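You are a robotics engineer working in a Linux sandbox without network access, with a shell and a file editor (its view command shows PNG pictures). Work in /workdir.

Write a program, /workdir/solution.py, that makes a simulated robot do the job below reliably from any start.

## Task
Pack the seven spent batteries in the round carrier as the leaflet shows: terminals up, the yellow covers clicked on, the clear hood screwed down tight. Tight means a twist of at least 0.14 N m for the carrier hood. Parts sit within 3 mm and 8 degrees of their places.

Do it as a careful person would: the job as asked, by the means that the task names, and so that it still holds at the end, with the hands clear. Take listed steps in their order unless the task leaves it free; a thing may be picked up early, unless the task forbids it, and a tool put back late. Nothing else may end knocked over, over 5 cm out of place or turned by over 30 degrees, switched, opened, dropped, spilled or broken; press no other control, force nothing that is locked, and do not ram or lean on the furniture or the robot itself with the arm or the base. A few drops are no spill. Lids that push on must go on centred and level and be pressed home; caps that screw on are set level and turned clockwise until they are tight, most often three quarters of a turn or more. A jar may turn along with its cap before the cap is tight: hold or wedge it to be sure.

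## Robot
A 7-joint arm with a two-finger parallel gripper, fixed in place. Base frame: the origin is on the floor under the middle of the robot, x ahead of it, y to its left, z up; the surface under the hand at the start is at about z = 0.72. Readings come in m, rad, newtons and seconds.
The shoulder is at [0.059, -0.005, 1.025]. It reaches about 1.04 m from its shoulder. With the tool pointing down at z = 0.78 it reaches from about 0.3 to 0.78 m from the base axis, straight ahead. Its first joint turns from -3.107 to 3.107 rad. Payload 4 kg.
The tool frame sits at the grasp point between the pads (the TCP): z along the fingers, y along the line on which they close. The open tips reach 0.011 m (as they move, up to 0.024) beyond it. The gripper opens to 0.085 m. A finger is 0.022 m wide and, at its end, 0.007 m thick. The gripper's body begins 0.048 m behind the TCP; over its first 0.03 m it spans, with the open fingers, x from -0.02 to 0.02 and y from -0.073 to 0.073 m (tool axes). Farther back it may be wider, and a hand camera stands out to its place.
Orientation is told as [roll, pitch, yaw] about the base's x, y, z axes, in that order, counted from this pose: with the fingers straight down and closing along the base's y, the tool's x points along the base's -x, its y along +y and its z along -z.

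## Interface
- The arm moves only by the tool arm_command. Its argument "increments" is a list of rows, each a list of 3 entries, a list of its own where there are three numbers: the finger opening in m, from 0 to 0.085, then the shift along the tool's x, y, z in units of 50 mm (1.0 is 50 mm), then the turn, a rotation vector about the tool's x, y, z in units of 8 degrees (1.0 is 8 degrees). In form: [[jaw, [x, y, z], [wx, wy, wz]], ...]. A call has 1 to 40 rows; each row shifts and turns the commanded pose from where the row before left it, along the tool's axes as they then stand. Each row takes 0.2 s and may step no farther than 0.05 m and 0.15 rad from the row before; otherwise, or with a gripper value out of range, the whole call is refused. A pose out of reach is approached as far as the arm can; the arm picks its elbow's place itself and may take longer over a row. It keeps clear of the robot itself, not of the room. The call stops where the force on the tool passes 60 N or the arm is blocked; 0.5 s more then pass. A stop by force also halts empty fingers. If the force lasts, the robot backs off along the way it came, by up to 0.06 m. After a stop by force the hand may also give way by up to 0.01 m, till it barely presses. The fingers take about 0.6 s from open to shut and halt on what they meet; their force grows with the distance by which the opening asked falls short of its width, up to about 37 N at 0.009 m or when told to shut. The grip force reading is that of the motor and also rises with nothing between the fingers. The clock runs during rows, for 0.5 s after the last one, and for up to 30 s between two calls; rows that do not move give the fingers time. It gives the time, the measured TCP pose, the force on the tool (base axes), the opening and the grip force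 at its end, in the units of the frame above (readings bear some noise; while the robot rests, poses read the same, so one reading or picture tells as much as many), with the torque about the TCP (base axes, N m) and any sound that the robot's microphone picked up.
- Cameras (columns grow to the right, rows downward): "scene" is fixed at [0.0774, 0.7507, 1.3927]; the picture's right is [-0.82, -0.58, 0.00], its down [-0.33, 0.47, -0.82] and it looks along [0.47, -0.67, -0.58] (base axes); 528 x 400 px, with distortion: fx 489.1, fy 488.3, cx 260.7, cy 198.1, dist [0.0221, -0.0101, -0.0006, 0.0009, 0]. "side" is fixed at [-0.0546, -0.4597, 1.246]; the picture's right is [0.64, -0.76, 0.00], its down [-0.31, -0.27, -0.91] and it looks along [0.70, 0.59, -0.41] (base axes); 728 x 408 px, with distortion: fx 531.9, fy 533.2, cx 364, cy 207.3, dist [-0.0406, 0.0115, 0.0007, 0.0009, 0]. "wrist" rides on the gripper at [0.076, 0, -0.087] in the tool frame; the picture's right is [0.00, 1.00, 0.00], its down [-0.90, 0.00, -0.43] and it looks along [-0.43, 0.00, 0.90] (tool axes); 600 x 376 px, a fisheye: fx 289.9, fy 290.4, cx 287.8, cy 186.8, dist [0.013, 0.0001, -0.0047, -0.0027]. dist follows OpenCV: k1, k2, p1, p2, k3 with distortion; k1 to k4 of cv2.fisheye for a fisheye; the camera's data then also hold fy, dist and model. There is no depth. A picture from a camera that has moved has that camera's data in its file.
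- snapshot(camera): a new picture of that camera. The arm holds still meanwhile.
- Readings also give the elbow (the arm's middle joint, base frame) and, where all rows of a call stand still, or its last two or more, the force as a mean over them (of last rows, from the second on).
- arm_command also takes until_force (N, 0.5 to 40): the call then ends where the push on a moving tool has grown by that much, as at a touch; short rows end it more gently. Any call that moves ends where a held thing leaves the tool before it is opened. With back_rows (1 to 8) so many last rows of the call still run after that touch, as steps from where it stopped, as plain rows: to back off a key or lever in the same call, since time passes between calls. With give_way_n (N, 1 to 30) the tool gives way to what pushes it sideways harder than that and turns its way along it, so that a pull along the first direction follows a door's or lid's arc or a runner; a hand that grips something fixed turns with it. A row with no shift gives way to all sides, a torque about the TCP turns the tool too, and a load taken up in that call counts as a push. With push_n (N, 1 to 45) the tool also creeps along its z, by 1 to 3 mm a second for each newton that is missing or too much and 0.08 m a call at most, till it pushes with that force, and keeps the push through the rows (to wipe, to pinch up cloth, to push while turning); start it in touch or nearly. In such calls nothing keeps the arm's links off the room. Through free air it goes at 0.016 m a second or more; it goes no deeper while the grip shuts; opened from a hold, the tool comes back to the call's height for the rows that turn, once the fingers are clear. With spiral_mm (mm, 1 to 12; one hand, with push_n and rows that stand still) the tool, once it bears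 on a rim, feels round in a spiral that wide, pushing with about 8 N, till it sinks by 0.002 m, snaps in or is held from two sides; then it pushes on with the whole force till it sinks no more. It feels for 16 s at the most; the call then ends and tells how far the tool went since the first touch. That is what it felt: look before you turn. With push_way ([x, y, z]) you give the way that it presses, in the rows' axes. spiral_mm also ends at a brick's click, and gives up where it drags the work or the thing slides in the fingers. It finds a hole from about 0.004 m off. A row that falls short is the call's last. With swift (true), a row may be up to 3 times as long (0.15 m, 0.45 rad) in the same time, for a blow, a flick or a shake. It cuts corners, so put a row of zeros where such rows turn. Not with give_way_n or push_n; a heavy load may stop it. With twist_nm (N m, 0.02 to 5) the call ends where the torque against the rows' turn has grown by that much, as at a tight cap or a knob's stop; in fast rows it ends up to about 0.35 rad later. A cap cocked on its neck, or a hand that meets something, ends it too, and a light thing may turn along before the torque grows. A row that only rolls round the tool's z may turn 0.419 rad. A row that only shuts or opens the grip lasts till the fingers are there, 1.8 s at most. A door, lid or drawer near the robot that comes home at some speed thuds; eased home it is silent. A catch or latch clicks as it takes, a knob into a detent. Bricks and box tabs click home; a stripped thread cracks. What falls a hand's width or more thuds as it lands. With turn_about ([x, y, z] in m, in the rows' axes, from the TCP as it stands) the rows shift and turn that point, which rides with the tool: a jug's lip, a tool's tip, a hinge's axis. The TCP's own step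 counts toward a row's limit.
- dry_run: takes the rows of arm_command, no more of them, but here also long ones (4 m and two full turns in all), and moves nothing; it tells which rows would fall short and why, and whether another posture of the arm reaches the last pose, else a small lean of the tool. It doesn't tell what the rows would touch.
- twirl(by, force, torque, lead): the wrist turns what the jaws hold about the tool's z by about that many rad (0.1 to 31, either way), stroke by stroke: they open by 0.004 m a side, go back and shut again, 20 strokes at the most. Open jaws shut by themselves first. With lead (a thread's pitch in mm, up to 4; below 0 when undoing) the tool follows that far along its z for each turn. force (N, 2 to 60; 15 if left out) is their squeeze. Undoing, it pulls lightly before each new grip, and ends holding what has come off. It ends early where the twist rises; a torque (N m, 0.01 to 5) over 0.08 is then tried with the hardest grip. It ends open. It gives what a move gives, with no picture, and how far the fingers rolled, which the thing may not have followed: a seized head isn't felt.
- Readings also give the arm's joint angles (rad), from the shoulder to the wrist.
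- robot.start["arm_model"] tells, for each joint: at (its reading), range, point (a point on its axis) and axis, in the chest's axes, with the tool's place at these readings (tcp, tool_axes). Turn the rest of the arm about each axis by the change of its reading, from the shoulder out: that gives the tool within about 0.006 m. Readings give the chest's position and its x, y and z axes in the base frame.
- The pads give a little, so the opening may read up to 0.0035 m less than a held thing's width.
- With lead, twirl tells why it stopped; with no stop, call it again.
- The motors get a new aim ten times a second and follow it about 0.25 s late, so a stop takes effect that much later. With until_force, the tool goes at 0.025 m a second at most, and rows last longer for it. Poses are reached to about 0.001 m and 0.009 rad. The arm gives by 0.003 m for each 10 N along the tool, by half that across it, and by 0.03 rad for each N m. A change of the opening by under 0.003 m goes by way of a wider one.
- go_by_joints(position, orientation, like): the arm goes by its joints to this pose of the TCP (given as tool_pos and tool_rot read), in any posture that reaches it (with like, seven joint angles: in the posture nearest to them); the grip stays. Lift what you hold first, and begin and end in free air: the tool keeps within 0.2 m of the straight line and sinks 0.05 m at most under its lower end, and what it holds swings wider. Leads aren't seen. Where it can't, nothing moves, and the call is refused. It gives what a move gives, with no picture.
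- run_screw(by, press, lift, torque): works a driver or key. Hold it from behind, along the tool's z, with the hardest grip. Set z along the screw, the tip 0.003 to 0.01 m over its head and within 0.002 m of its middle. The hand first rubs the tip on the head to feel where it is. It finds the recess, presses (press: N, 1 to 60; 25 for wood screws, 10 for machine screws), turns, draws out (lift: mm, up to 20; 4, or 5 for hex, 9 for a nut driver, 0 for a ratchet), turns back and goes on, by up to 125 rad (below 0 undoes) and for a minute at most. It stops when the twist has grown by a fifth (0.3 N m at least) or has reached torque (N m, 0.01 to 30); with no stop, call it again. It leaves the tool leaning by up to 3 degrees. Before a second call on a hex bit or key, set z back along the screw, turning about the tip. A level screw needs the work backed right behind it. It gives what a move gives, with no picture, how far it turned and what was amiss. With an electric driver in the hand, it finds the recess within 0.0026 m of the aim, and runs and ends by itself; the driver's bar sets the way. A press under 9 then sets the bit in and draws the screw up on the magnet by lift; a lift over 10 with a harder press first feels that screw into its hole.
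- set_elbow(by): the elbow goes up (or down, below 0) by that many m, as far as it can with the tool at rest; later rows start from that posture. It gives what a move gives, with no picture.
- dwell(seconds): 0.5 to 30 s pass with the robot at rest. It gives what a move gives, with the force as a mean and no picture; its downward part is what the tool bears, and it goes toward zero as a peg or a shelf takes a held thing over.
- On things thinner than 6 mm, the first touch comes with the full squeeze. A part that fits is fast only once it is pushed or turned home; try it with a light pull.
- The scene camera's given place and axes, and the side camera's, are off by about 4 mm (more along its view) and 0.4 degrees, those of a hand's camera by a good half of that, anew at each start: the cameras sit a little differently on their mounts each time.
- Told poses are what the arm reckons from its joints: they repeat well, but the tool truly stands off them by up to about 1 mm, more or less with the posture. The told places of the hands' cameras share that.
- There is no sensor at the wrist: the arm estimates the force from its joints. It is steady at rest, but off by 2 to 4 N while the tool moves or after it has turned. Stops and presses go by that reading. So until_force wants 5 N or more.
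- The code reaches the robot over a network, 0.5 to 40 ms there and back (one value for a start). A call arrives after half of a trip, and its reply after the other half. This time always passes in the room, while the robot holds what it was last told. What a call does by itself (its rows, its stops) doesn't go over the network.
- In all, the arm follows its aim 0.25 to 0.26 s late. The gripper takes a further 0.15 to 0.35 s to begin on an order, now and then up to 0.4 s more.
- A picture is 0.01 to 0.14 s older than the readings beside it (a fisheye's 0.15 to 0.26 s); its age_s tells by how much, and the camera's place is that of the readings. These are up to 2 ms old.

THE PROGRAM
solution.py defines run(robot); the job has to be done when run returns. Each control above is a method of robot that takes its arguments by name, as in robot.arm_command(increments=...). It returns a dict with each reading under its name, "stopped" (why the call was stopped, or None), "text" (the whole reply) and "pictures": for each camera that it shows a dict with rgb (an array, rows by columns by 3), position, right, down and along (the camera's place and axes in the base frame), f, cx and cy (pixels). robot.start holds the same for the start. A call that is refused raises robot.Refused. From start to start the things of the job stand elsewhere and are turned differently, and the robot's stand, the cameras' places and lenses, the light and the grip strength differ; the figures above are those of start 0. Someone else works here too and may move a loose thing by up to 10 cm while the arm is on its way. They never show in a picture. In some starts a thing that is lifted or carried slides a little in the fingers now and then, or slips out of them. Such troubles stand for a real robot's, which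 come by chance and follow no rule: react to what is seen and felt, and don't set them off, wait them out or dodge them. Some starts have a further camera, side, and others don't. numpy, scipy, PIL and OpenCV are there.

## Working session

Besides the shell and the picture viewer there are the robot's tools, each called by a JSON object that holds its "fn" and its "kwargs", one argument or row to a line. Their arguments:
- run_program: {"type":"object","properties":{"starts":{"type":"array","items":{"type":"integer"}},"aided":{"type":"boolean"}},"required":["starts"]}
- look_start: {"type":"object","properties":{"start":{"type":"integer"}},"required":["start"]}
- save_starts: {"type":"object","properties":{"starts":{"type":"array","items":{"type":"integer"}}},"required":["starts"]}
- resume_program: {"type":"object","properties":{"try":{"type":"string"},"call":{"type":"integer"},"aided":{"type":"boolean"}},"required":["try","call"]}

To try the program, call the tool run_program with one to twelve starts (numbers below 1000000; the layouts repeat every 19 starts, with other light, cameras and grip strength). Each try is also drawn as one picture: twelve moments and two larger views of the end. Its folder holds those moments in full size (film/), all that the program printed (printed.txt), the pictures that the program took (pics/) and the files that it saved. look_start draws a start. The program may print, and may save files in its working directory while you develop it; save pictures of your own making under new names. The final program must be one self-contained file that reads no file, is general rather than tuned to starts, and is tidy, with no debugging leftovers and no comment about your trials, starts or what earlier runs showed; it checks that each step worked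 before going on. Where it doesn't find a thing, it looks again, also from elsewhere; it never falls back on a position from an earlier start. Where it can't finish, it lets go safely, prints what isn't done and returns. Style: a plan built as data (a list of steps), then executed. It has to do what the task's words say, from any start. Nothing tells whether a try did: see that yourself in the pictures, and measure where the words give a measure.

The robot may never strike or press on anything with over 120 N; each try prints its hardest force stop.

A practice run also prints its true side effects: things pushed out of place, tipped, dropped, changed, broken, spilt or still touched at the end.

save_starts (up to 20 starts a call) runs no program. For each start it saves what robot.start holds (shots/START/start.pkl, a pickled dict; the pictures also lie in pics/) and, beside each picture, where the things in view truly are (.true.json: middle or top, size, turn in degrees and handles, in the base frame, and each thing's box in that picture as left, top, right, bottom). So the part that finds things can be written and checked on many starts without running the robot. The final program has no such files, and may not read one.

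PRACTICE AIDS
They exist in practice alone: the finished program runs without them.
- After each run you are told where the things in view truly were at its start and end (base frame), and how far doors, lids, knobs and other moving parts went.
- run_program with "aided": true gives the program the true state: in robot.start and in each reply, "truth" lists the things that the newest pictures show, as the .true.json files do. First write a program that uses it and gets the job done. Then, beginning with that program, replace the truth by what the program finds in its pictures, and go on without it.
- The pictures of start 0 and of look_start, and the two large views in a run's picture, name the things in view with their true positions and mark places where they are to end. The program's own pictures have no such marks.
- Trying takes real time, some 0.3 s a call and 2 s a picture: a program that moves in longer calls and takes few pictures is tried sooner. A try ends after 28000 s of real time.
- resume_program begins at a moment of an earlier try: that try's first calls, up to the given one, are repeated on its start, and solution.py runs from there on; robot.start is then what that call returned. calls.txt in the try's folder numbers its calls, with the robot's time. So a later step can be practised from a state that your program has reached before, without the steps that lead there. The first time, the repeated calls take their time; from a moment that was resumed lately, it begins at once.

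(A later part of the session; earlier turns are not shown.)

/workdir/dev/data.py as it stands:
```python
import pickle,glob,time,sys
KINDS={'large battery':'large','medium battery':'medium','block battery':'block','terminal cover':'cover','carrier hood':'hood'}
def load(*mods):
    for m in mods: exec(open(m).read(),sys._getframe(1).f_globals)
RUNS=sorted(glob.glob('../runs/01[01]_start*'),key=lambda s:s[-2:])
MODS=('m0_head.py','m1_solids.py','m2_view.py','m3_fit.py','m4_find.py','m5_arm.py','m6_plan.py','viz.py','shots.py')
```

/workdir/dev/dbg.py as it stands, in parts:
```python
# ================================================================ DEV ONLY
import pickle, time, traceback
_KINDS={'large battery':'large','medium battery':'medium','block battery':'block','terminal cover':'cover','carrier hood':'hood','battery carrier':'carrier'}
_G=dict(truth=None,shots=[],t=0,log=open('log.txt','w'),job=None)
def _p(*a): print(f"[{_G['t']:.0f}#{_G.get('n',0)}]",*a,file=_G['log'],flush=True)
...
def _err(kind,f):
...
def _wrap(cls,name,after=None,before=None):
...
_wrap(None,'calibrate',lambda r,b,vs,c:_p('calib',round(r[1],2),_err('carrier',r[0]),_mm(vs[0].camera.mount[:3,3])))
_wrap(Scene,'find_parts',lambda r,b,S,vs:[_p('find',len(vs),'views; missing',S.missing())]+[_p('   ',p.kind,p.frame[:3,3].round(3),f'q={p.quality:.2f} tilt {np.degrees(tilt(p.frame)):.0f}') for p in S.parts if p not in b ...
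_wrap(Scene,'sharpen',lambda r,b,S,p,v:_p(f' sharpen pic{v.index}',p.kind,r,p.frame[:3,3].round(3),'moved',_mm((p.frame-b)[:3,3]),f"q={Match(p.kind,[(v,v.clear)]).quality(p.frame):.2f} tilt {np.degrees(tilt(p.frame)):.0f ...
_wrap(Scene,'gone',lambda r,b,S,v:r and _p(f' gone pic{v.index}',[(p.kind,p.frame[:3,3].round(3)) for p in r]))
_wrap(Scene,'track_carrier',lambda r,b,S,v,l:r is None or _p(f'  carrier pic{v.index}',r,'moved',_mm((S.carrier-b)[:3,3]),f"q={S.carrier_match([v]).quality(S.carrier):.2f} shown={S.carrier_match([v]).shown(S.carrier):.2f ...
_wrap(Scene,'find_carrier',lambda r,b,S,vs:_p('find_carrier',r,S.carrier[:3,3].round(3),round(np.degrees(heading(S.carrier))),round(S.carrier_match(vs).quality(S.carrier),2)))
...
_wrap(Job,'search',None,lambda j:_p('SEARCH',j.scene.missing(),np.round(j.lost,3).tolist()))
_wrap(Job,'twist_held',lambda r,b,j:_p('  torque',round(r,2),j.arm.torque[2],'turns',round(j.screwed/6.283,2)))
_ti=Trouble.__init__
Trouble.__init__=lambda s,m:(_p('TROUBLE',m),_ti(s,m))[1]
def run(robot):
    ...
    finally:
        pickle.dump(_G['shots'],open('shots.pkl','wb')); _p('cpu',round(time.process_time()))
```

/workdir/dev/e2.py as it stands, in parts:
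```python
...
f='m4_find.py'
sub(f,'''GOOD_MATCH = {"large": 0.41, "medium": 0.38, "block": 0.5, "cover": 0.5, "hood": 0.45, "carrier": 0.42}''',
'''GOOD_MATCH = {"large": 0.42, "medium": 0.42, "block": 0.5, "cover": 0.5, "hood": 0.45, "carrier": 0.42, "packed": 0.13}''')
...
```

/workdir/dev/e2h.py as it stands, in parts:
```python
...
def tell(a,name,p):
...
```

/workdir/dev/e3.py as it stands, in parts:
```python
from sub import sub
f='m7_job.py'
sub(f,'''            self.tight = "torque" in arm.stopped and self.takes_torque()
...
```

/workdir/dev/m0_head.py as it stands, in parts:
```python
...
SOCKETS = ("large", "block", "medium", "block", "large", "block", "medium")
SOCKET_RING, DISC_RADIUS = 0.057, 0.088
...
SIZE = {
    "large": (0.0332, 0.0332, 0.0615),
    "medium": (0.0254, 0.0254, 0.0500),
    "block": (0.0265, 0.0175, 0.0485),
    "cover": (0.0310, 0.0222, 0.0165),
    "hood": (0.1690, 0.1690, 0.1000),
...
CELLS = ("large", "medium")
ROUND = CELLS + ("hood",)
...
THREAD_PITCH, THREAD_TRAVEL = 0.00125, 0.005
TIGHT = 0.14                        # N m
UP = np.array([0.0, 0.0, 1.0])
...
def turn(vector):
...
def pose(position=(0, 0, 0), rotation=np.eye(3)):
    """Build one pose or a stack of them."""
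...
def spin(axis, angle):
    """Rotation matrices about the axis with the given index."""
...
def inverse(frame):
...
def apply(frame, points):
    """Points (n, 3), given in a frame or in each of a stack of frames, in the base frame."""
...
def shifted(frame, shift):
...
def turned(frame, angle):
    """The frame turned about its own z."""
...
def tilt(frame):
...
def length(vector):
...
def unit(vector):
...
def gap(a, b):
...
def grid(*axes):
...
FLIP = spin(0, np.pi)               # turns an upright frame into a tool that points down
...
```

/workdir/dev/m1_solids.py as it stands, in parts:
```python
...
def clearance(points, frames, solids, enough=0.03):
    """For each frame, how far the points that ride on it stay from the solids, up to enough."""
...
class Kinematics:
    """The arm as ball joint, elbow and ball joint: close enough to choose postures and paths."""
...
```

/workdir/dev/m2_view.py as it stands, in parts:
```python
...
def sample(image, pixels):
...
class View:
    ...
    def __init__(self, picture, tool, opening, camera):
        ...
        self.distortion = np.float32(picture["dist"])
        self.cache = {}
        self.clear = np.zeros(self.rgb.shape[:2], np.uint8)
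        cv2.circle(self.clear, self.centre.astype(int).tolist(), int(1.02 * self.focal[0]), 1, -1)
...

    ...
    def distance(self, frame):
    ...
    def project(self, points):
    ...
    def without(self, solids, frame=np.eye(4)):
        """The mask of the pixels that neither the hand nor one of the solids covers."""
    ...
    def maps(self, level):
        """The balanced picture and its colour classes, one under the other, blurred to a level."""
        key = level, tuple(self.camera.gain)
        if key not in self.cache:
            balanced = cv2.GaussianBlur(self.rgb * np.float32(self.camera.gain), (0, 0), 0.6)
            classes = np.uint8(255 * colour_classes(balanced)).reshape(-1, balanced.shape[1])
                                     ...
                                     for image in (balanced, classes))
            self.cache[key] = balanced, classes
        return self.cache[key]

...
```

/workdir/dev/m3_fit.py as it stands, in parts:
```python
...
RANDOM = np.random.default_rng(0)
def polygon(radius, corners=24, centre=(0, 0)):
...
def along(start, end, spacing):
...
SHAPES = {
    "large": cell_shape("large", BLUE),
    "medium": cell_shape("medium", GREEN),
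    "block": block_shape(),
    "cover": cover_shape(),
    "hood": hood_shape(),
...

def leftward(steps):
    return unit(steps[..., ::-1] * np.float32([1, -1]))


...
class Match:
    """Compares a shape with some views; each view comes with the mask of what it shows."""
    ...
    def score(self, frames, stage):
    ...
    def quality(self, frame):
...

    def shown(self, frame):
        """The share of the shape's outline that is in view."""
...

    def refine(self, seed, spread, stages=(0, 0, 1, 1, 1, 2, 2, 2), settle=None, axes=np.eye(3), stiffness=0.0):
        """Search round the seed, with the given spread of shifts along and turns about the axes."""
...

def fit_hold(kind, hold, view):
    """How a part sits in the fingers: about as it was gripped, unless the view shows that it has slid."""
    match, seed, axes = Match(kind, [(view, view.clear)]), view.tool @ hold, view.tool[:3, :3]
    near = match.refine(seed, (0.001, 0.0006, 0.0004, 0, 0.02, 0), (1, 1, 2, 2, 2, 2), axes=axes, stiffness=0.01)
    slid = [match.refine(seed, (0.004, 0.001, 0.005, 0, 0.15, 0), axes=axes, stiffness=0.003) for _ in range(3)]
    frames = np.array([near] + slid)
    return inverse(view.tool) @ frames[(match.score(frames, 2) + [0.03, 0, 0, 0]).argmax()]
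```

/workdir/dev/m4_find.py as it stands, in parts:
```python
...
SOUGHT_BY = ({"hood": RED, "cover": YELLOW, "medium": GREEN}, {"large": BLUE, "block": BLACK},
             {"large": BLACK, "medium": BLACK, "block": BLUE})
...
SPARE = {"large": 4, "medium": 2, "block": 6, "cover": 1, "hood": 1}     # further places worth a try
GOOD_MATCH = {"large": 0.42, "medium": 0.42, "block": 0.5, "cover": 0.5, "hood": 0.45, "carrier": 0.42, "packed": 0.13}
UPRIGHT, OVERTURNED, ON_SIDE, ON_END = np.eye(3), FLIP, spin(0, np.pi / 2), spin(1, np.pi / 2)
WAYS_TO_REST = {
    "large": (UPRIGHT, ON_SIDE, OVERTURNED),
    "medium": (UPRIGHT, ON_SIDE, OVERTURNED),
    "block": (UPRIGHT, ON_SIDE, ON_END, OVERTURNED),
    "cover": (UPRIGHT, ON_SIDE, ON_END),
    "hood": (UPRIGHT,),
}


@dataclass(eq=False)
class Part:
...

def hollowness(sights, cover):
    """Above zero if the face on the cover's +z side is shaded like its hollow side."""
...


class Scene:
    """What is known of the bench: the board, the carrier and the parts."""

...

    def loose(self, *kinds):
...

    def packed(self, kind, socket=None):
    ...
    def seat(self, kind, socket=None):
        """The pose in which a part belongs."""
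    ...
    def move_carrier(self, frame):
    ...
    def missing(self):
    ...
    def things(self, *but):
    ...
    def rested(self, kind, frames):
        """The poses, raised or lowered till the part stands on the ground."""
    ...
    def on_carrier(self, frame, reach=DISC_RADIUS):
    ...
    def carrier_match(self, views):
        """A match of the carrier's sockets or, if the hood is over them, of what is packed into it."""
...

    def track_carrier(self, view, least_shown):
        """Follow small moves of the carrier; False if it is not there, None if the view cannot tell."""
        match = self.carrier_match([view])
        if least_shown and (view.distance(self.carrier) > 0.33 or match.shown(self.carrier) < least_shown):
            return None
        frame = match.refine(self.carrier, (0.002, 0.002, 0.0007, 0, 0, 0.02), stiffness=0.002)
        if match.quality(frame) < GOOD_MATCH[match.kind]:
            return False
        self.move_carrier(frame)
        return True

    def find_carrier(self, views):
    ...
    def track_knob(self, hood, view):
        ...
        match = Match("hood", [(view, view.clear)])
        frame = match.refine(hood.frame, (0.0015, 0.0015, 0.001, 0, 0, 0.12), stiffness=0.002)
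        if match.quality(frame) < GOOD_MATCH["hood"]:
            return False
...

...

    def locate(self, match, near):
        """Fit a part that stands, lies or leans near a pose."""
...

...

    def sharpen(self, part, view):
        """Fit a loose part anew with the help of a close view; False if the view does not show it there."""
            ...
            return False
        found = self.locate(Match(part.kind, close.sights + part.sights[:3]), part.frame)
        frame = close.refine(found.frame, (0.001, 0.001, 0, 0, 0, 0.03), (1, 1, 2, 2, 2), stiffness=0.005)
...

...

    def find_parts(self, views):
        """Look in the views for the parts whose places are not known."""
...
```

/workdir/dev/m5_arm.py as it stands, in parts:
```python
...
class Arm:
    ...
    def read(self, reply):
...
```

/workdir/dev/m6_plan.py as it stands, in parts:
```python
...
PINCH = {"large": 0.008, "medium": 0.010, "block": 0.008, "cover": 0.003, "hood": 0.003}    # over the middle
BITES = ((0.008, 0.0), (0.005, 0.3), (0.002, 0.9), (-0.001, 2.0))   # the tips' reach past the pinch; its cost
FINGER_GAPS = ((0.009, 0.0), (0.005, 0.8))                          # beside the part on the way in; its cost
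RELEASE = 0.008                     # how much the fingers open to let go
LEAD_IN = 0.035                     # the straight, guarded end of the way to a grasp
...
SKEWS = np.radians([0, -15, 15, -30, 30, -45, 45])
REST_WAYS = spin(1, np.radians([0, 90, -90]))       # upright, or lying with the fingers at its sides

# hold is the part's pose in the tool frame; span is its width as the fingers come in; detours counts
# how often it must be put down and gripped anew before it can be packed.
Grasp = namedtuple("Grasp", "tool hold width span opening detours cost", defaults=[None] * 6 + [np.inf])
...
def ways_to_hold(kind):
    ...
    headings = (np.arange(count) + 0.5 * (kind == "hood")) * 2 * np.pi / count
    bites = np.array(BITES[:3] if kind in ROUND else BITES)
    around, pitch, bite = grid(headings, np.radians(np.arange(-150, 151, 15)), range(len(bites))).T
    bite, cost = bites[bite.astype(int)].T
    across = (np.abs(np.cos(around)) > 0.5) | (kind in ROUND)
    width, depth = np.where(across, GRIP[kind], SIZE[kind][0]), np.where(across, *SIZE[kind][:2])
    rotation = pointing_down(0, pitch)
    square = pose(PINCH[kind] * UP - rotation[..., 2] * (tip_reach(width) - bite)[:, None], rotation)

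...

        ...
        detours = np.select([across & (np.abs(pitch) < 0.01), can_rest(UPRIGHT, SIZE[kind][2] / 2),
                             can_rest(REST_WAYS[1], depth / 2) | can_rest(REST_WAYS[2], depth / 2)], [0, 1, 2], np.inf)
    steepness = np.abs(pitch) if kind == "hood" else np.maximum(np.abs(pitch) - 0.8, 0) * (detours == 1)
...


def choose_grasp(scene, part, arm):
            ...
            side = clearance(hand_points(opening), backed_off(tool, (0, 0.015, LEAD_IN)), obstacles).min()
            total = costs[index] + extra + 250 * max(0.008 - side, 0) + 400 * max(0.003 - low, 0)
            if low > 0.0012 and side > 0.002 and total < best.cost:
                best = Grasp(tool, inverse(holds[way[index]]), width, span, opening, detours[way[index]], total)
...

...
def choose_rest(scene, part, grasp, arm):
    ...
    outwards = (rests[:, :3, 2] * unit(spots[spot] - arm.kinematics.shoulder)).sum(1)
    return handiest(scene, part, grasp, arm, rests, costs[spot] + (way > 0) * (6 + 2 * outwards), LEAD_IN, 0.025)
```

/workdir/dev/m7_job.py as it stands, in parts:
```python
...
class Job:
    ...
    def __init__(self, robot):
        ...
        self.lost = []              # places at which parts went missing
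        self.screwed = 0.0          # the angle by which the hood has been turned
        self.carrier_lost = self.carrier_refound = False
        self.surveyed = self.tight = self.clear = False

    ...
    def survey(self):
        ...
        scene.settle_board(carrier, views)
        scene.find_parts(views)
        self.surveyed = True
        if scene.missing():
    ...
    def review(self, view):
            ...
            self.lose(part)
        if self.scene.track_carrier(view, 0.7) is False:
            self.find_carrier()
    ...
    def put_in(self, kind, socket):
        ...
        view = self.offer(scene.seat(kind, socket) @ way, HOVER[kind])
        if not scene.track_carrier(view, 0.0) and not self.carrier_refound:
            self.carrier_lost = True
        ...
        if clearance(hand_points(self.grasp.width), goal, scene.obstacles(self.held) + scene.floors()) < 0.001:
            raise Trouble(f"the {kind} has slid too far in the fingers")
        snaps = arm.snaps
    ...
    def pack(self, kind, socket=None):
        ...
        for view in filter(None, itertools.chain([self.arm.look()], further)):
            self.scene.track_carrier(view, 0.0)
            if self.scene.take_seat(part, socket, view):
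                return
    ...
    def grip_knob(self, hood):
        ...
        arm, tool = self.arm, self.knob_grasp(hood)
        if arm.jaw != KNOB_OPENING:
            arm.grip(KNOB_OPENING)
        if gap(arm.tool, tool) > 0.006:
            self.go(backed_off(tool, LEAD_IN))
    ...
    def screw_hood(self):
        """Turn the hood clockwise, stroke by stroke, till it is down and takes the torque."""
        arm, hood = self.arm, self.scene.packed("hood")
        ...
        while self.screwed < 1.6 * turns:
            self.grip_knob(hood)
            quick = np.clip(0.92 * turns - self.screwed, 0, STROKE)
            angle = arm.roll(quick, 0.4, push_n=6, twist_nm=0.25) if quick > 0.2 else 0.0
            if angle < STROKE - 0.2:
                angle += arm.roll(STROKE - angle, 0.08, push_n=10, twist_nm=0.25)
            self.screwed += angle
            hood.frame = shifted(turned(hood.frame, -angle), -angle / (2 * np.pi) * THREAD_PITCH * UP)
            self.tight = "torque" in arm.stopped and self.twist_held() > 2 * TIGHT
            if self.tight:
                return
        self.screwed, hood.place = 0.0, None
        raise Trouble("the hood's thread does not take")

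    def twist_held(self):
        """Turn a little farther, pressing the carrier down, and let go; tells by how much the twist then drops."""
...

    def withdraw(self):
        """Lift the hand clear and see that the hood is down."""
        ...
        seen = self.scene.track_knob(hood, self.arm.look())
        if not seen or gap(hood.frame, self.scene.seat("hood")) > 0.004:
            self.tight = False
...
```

```bash
cd /workdir/dev; export OMP_NUM_THREADS=1 OPENBLAS_NUM_THREADS=1
cat > e4.py <<'E'
from sub import sub
f='m2_view.py'
sub(f,'''        key = level, tuple(self.camera.gain)
        if key not in self.cache:
''','''        if self.cached_gain is not self.camera.gain:
            self.cache, self.cached_gain = {}, self.camera.gain
        if level not in self.cache:
''')
sub(f,'''            self.cache[key] = balanced, classes
        return self.cache[key]''','''            self.cache[level] = balanced, classes
        return self.cache[level]''')
sub(f,"        self.cache = {}\n","        self.cache = self.cached_gain = None\n")

f='m3_fit.py'
sub(f,'''    def shown(self, frame):''','''    def merit(self, frame):
        """The quality, with the evidence for which end is which: terminals and hollows make a face patchy."""
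        if self.kind not in PATCHY:
            return self.quality(frame)
        face = apply(frame, grid(np.linspace(-0.7, 0.7, 9), np.linspace(-0.7, 0.7, 7), [0.95]) * SIZE[self.kind] / 2)
        (even, worth), total, weight = PATCHY[self.kind], 0.0, 2.0
        for view, mask in self.sights:
            pixels, facing = view.project(face), unit((view.told - frame)[:3, 3]) @ frame[:3, 2]
            if facing > 0.3 and sample(mask, pixels).all():
                dark, light = np.percentile(sample(view.maps(0)[0], pixels).sum(1), (10, 90))
                share = facing ** 2 / view.distance(frame)
                total, weight = total + share * (even - dark / (light + 1e-6)), weight + share
        return self.quality(frame) + worth * total / weight

    def prominence(self, frame):
        """How many times better the shape matches in this pose than a little beside it."""
        beside = shifted(frame, np.column_stack([polygon(0.008, 12), np.zeros(12)]))
        return self.quality(frame) / max(np.median(self.score(beside, 1)), 0.005)

    def shown(self, frame):''')
sub(f,'''

def leftward(steps):''','''# For a part's top face: the ratio of dark to light above which it is plain, and the worth of its being patchy.
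PATCHY = {"block": (0.6, 0.5), "cover": (0.7, -0.5)}


def leftward(steps):''')
s=open(f).read(); i=s.index('def fit_hold'); open(f,'w').write(s[:i]+'''def fit_hold(kind, hold, view):
    """How a part sits in the fingers: about as it was gripped, unless the view shows it slid or reversed."""
    match, axes = Match(kind, [(view, view.clear)]), view.tool[:3, :3]
    close = partial(match.refine, spread=(0.001, 0.0006, 0.0004, 0, 0.02, 0), stages=(1, 1, 2, 2, 2, 2), axes=axes,
                    stiffness=0.01)
    swung = view.tool @ pose(rotation=spin(1, np.radians([0, 0, -17, 17]))) @ hold
    frames = np.array([close(view.tool @ hold)] + [
        match.refine(seed, (0.004, 0.001, 0.005, 0, 0.12, 0), axes=axes, stiffness=0.003) for seed in swung])
    frame = frames[(match.score(frames, 2) + [0.03, 0, 0, 0, 0]).argmax()]
    if kind != "hood":
        reverse = close(frame @ pose(rotation=FLIP))
        frame = reverse if match.merit(reverse) > match.merit(frame) + 0.08 else frame
    return inverse(view.tool) @ frame
''')

f='m4_find.py'
s=open(f).read(); i=s.index('def hollowness'); j=s.index('class Scene'); s=s[:i]+s[j:]
i=s.index('    def locate('); j=s.index('    def sharpen(')
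s=s[:i]+'''    def locate(self, match, near, trust=0.0):
        """Fit a part that stands, lies or leans near a pose; trust favours the way in which that pose points."""
        kind, found = match.kind, []
        aloft = self.on_carrier(near, DISC_RADIUS + SIZE[kind][0] / 2 - 0.01)
        heights = np.append(PERCHES, (near - self.rested(kind, near))[2, 3]) if aloft else np.zeros(1)

        def search(seeds, spread, turn_spread, **options):
            seeds = shifted(self.rested(kind, seeds)[:, None], heights[:, None] * UP).reshape(-1, 4, 4)
            frame = match.refine(seeds[match.score(seeds, 0).argmax()], (spread, spread, 0.003 * aloft, *turn_spread),
                                 settle=None if aloft else partial(self.rested, kind), **options)
            doubt = 0.03 * (tilt(frame) > 1e-4) + 0.005 * bool(turn_spread[0])
            found.append((match.merit(frame) - doubt + trust * (frame[:3, 2] @ near[:3, 2] > 0.7), doubt, frame))
            found.sort(key=lambda entry: -entry[0])

        def search_resting(way, centre, reach):
            spins = kind not in CELLS or way is ON_SIDE
            options = grid(*[(-reach, 0, reach)] * 2, [0], np.radians(np.arange(0, 360, 20)) if spins else [0])
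            search(pose(centre + options[:, :3], spin(2, options[:, 3]) @ way), 0.5 * reach, (0, 0, 0.15 * spins))

        for way in WAYS_TO_REST[kind]:
            search_resting(way, near[:3, 3], 0.008)
        for way in WAYS_TO_REST[kind][:2]:
            search_resting(way, found[0][2][:3, 3], 0.004)
        lean = 0.07 if kind == "hood" and not aloft else 0.3
        for seed in found[0][2], near if tilt(near) else found[-1 if kind == "hood" else 2][2]:
            moves = RANDOM.normal(size=(150, 6)) * [0.002, 0.002, 0, lean, lean, 0.5 * lean]
            moves[0] = 0
            search(pose(seed[:3, 3] + moves[:, :3], turn(moves[:, 3:]) @ seed[:3, :3]), 0.002,
                   (0.5 * lean, 0.5 * lean, 0.12), stages=(0, 0, 1, 1, 1, 1, 2, 2, 2, 2))
        if kind != "hood":
            search(found[0][2][None] @ pose(rotation=FLIP), 0.0015, (0, 0, 0.03), stages=(1, 1, 1, 2, 2))
        _, doubt, frame = found[0]
        return Part(kind, frame, match.quality(frame) - doubt, match.sights)

'''+s[j:]
open(f,'w').write(s)
sub(f,"found = self.locate(Match(part.kind, close.sights + part.sights[:3]), part.frame)","found = self.locate(Match(part.kind, close.sights + part.sights[:3]), part.frame, 0.04)")
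sub(f,'''    "cover": (UPRIGHT, ON_SIDE, ON_END),
    "hood": (UPRIGHT,),
}
''','''    "cover": (UPRIGHT, ON_SIDE, ON_END),
    "hood": (UPRIGHT,),
}
PERCHES = (0.0, 0.02, 0.04, 0.06)   # heights at which a part may have come to rest on the carrier
''')
sub(f,', "carrier": 0.42, "packed": 0.13}',', "carrier": 0.42}')
sub(f,'''        if match.quality(frame) < GOOD_MATCH[match.kind]:
            return False
        self.move_carrier(frame)
        return True
''','''        seen = match.prominence(frame) > 6 if match.kind == "packed" else match.quality(frame) > GOOD_MATCH["carrier"]
        if seen:
            self.move_carrier(frame)
        return bool(seen)
''')
sub(f,'''        frame = match.refine(hood.frame, (0.0015, 0.0015, 0.001, 0, 0, 0.12), stiffness=0.002)
''','''        seeds = turned(hood.frame, np.radians(np.arange(-20, 21, 5)))
        frame = match.refine(seeds[match.score(seeds, 0).argmax()], (0.0015, 0.0015, 0.001, 0, 0, 0.08), stiffness=0.002)
''')
s=open(f).read(); i=s.index('    def find_parts(')
s=s[:i]+'''    def candidates_on_carrier(self, kind, views, count):
        """The best of very many poses on the carrier, where colours alone tell little."""
        match = self.match(kind, shifted(self.carrier, 0.03 * UP), views)
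        if match is None:
            return []
        match = Match(kind, [(view, view.without(self.things())) for view, _ in match.sights])
        steps = np.arange(-0.084, 0.085, 0.012)
        spots = grid(steps, steps, PERCHES[:3])
        spots = spots[length(spots[:, :2]) < DISC_RADIUS]
        poses, scores = [], []
        for way, angle in itertools.product(WAYS_TO_REST[kind], np.radians(np.arange(0, 180, 30))):
            if kind not in ROUND or way is ON_SIDE or not angle:
                poses += list(shifted(self.rested(kind, pose(self.carrier[:3, 3], spin(2, angle) @ way)), spots))
                scores += list(match.score(np.array(poses[-len(spots):]), 0))
        chosen = []
        for index in np.argsort(scores)[::-1]:
            if len(chosen) < count and all(gap(poses[index], other) > 0.02 for other in chosen):
                chosen.append(poses[index])
        return chosen

    def add_parts(self, places, views):
        """Fit parts at some places, each with its kind, and take over those that match well."""
        matches = [(self.match(kind, near, views), near) for kind, near in places]
        found = [self.locate(match, near) for match, near in matches if match]
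        for part in sorted(found, key=lambda part: GOOD_MATCH[part.kind] - part.quality):
            apart = clearance(0.6 * SHAPES[part.kind].points, part.frame, self.things()) > 0 or part.kind == "hood"
            match = self.match(part.kind, part.frame, views)
            if apart and match and part.kind in self.missing():
                part.quality *= min(1.0, 0.65 + 0.15 * sum(
                    Match(part.kind, [sight]).shown(part.frame) for sight in match.sights))
                if part.quality > GOOD_MATCH[part.kind]:
                    self.parts.append(part)

    def find_parts(self, views, fallen=False):
        """Look in the views for the parts whose places are not known; fallen ones may lie on the carrier."""
        for colours in SOUGHT_BY:
            self.add_parts([(kind, self.rested(kind, near)) for kind, count in self.missing().items() if kind in colours
                            for near in self.candidates(kind, colours[kind], views, count + SPARE[kind])], views)
        if fallen:
            self.add_parts([(kind, near) for kind in self.missing()
                            for near in self.candidates_on_carrier(kind, views, 4)], views)
'''
open(f,'w').write(s)

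f='m6_plan.py'
sub(f,'''BITES = ((0.008, 0.0), (0.005, 0.3), (0.002, 0.9), (-0.001, 2.0))   # the tips' reach past the pinch; its cost
FINGER_GAPS = ((0.009, 0.0), (0.005, 0.8))                          # beside the part on the way in; its cost
''','''# With their costs: how far the tips reach past the pinch, and how far from the part the fingers come in.
BITES = ((0.008, 0.0), (0.005, 0.3), (0.002, 0.9), (-0.001, 2.0), (-0.006, 5.0))
FINGER_GAPS = ((0.009, 0.0), (0.005, 0.8), (0.003, 3.0))
''')
sub(f,'''REST_WAYS = spin(1, np.radians([0, 90, -90]))       # upright, or lying with the fingers at its sides
''','''REST_WAYS = spin(1, np.radians([0, 90, -90, 180]))  # upright, lying or overturned, with the fingers at its sides
REST_COSTS = np.array([0, 6, 6, 14])
''')
sub(f,'''    bites = np.array(BITES[:3] if kind in ROUND else BITES)
    around, pitch, bite = grid(headings, np.radians(np.arange(-150, 151, 15)), range(len(bites))).T
    bite, cost = bites[bite.astype(int)].T
''','''    around, pitch, bite = grid(headings, np.radians(np.arange(-165, 181, 15)), range(len(BITES))).T
    bite, cost = np.array(BITES)[bite.astype(int)].T
    lengthwise = (np.abs(np.sin(pitch)) < 0.3) & (kind in SOCKETS)
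    cost[~lengthwise & (bite < (0 if kind in ROUND else -0.003))] = np.inf
''')
sub(f,'''    square = pose(PINCH[kind] * UP - rotation''','''    pinch = np.where(np.abs(pitch) < 2.7, PINCH[kind], -PINCH[kind])[:, None] * UP
    square = pose(pinch - rotation''')
sub(f,'''[0, 1, 2], np.inf)''','''[0, 1, 2], 4)''')
sub(f,'''# how often it must be put down and gripped anew before it can be packed.''','''# how often, at most, it must be put down and gripped anew before it can be packed.''')
sub(f,"costs[spot] + (way > 0) * (6 + 2 * outwards)","costs[spot] + REST_COSTS[way] + 2 * outwards")
sub(f,'''    return handiest(scene, part, grasp, arm, rests, costs[spot] + REST_COSTS[way] + 2 * outwards, LEAD_IN, 0.025)''','''    return handiest(scene, part, grasp, arm, rests, costs[spot] + REST_COSTS[way] + 2 * outwards, LEAD_IN, 0.025)''')
sub(f,"if low > 0.0012 and side > 0.002 and","if low > 0.0012 and side > 0.001 and")
sub(f,"250 * max(0.008 - side, 0) +","250 * max(0.008 - side, 0) + 10 * (side < 0.002) +")

f='m7_job.py'
sub(f,"            scene.find_parts(views)\n        self.lost = []","            scene.find_parts(views, fallen=any(scene.carrier_in(view) for view in fresh))\n        self.lost = []")
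sub('m4_find.py','''    def track_carrier(self, view, least_shown):
        """Follow small moves of the carrier; False if it is not there, None if the view cannot tell."""
        match = self.carrier_match([view])
        if least_shown and (view.distance(self.carrier) > 0.33 or match.shown(self.carrier) < least_shown):
            return None
''','''    def carrier_in(self, view):
        """Whether the view is close and free enough to show the carrier well."""
        return view.distance(self.carrier) < 0.33 and Match("carrier", [(view, view.clear)]).shown(self.carrier) > 0.8

    def track_carrier(self, view):
        """Follow small moves of the carrier; False if the view does not show it there."""
        match = self.carrier_match([view])
''')
sub(f,"if self.scene.track_carrier(view, 0.7) is False:","if self.scene.carrier_in(view) and not self.scene.track_carrier(view):")
sub(f,"scene.track_carrier(view, 0.0) and not","scene.track_carrier(view) and not")
sub(f,"self.scene.track_carrier(view, 0.0)\n","self.scene.track_carrier(view)\n")
sub(f,'f"the {kind} has slid too far in the fingers"','f"the {kind} does not sit well in the fingers"')
sub(f,'''            self.grip_knob(hood)
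            quick = np.clip(0.92 * turns - self.screwed, 0, STROKE)
            angle = arm.roll(quick, 0.4, push_n=6, twist_nm=0.25) if quick > 0.2 else 0.0
            if angle < STROKE - 0.2:
                angle += arm.roll(STROKE - angle, 0.08, push_n=10, twist_nm=0.25)
            self.screwed += angle
            hood.frame = shifted(turned(hood.frame, -angle), -angle / (2 * np.pi) * THREAD_PITCH * UP)
            self.tight = "torque" in arm.stopped and self.twist_held() > 2 * TIGHT
''','''            self.grip_knob(hood)
            if not self.screwed:
                self.knob_height = hood.frame[2, 3]
            quick = np.clip(0.92 * turns - self.screwed, 0, STROKE)
            angle = arm.roll(quick, 0.4, push_n=6, twist_nm=0.5) if quick > 0.2 else 0.0
            if quick < STROKE:
                angle += arm.roll(STROKE - angle, 0.08, push_n=10, twist_nm=0.3)
            angle += arm.roll(0.06, 0.015, push_n=12)
            self.screwed += angle
            hood.frame = shifted(turned(hood.frame, -angle), -angle / (2 * np.pi) * THREAD_PITCH * UP)
            twist = arm.torque[2]
            arm.grip(KNOB_OPENING)
            self.tight = twist - arm.torque[2] > 2 * TIGHT
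''')
s=open(f).read(); i=s.index('    def twist_held'); j=s.index('    def withdraw'); open(f,'w').write(s[:i]+s[j:])
sub(f,'''        """Turn the hood clockwise, stroke by stroke, till it is down and takes the torque."""''','''        """Turn the hood clockwise, stroke by stroke, pressing the carrier down so that it does not turn along.

        It is tight when the twist that the wrist reads drops by well over the asked amount as the fingers let go.
        """''')
sub(f,'''        if arm.jaw != KNOB_OPENING:
            arm.grip(KNOB_OPENING)
''','''        arm.jaw = KNOB_OPENING
''')
sub(f,'''if not seen or gap(hood.frame, self.scene.seat("hood")) > 0.004:''','''if not seen or self.knob_height - hood.frame[2, 3] < 0.6 * THREAD_TRAVEL:''')
sub(f,'''        self.screwed = 0.0          # the angle by which the hood has been turned
''','''        self.screwed = 0.0          # the angle by which the hood has been turned
        self.knob_height = None     # before it was turned
''')
f='dbg.py'
sub(f,"lambda r,b,S,v,l:r is None or _p","lambda r,b,S,v:_p"); sub(f,"lambda S,v,l:S.carrier","lambda S,v:S.carrier")
sub(f,"lambda r,b,S,vs:[_p('find'","lambda r,b,S,vs,**k:[_p('find'"); sub(f,"lambda S,vs:list(S.parts)","lambda S,vs,**k:list(S.parts)")
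sub(f,"""f'q={p.quality:.2f} tilt {np.degrees(tilt(p.frame)):.0f}')""","""f'q={p.quality:.2f} tilt {np.degrees(tilt(p.frame)):.0f}',_err(p.kind,p.frame))""")
s=open(f).read(); i=s.index("_wrap(Job,'twist_held'"); j=s.index("_ti=Trouble")
s=s[:i]+"_wrap(Arm,'grip',lambda r,b,a,o:o==KNOB_OPENING and _G['job'].screwed and _p('  torque',round(b-a.torque[2],2),'turns',round(_G['job'].screwed/6.283,2)),lambda a,o:a.torque[2])\n"+s[j:]
s=s.replace("round(time.process_time()))","round(time.process_time()),'MB',resource.getrusage(0).ru_maxrss//1024)").replace("import pickle, time, traceback","import pickle, time, traceback, resource")
open(f,'w').write(s)
E
python3 e4.py; cat > t25.py <<'E'
from data import *
load(*MODS)
import resource
M={}
for run in runs('013','014')[::2]:
    for k,s in enumerate(shots_of(run),1):
        if s['held'] and s['by']=='offer' and s['held'][0]!='hood':
            kind,h=s['held']; v=shot(run,k); r=fit_hold(kind,h,v); f=v.tool@r; m=Match(kind,[(v,v.clear)])
            g=m.refine(f@pose(rotation=FLIP),(0.001, 0.0006, 0.0004, 0, 0.02, 0),(1,1,2,2,2,2),axes=v.tool[:3,:3],stiffness=.01)
            t=truth_of(v,kind,f[:3,3]); M.setdefault(kind,[]).append((round(m.merit(f)-m.merit(g),2),run[-2:],k,bool(r[:3,2]@h[:3,2]<0),round(np.linalg.norm(f[:3,3]-t['centre'])*1000,1)))
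for k,E in M.items(): print(k,len(E),sorted(E)[:4],np.median([e[0] for e in E]),[e for e in E if e[3] or e[4]>3])
v=shot('014_start52',35); print('52/35 reversed',fit_hold('block',v.s['held'][1],v)[:3,2]@v.s['held'][1][:3,2])
v=shot('014_start52',34); p=v.S.loose('block')[0]; z=p.frame[:3,2]; print(v.S.sharpen(p,v),z@p.frame[:3,2])
vs=[shot('014_start50',k) for k in (26,27,28)]; S=vs[0].S; t0=time.time(); print(S.missing()); C=S.candidates_on_carrier('medium',vs,4); print([c[:3,3].round(3) for c in C],time.time()-t0)
S.add_parts([('medium',c) for c in C],vs); p=S.parts[-1]; print(p.kind,p.frame[:3,3],np.degrees(tilt(p.frame)),p.quality,time.time()-t0)
class A: kinematics=Kinematics(pickle.load(open(glob.glob('../shots/*/start.pkl')[0],'rb'))); joints=np.array([0,.7,0,1.3,0,1.1,0])
g=choose_grasp(S,p,A); print(g.cost,g.detours,g.opening,g.tool is not None and np.degrees(tilt(g.tool))); print(choose_rest(S,p,g,A).round(2))
print(resource.getrusage(0).ru_maxrss//1024)
E
python3 t25.py
```

```text
large 17 [(-0.05, '41', 11, False, np.float64(13.3)), (0.0, '21', 11, False, np.float64(10.0)), (-0.0, '46', 16, False, np.float64(21.1)), (0.0, '50', 11, False, np.float64(12.9))] 0.04 [(-0.0, 't0', 11, False, np.float64(12.1)), (0.01, 't0', 14, False, np.float64(11.5)), (0.0, '21', 11, False, np.float64(10.0)), (-0.05, '41', 11, False, np.float64(13.3)), (0.02, '46', 11, False, np.float64(10.5)), (-0.0, '46', 16, False, np.float64(21.1)), (0.0, '50', 11, False, np.float64(12.9)), (-0.0, '52', 11, False, np.float64(11.8)), (0.04, '52', 14, False, np.float64(12.5))]
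medium 17 [(-0.01, '52', 17, False, np.float64(10.8)), (0.0, '21', 17, False, np.float64(10.3)), (0.0, '41', 20, False, np.float64(7.4)), (0.01, '41', 17, False, np.float64(8.8))] 0.02 [(0.01, 't0', 17, False, np.float64(9.5)), (0.0, '21', 17, False, np.float64(10.3)), (0.26, '21', 22, False, np.float64(3.3)), (0.01, '41', 17, False, np.float64(8.8)), (0.0, '41', 20, False, np.float64(7.4)), (0.01, '44', 27, False, np.float64(9.3)), (0.01, '46', 23, False, np.float64(10.6)), (0.01, '46', 26, False, np.float64(22.7)), (0.02, '50', 19, False, np.float64(8.8)), (-0.01, '52', 17, False, np.float64(10.8))]
block 26 [(np.float64(-0.06), '44', 48, False, np.float64(14.8)), (0.01, '44', 45, False, np.float64(1.2)), (0.02, '21', 28, False, np.float64(1.1)), (0.04, '21', 25, False, np.float64(0.6))] 0.08499999999999999 [(np.float64(-0.06), '44', 48, False, np.float64(14.8)), (0.22, '52', 35, True, np.float64(1.4))]
cover 18 [(np.float64(-0.06), '41', 39, False, np.float64(0.7)), (np.float64(-0.05), '44', 59, False, np.float64(1.1)), (np.float64(-0.04), '46', 52, False, np.float64(1.6)), (np.float64(-0.02), '21', 42, False, np.float64(0.9))] 0.0 [(np.float64(0.01), 't0', 44, False, np.float64(3.5)), (np.float64(0.09), '41', 42, True, np.float64(0.4)), (np.float64(0.1), '52', 58, True, np.float64(1.4))]
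52/35 reversed -0.9990769622626905
True 0.9994002945112611
{'medium': 1}
[array([0.709, 0.13 , 0.779]), array([0.709, 0.142, 0.761]), array([0.697, 0.154, 0.789]), array([0.721, 0.13 , 0.749])] 0.5855412483215332
medium [0.70168871 0.13397687 0.76352617] 168.4744415211042 0.7856069001198333 4.495990514755249
13.396897209820326 2 0.043 166.00680192537078
[[ 0.22  0.84  0.5   0.54]
 [ 0.13  0.48 -0.87  0.19]
 [-0.97  0.26  0.    0.73]
 [ 0.    0.    0.    1.  ]]
226
```

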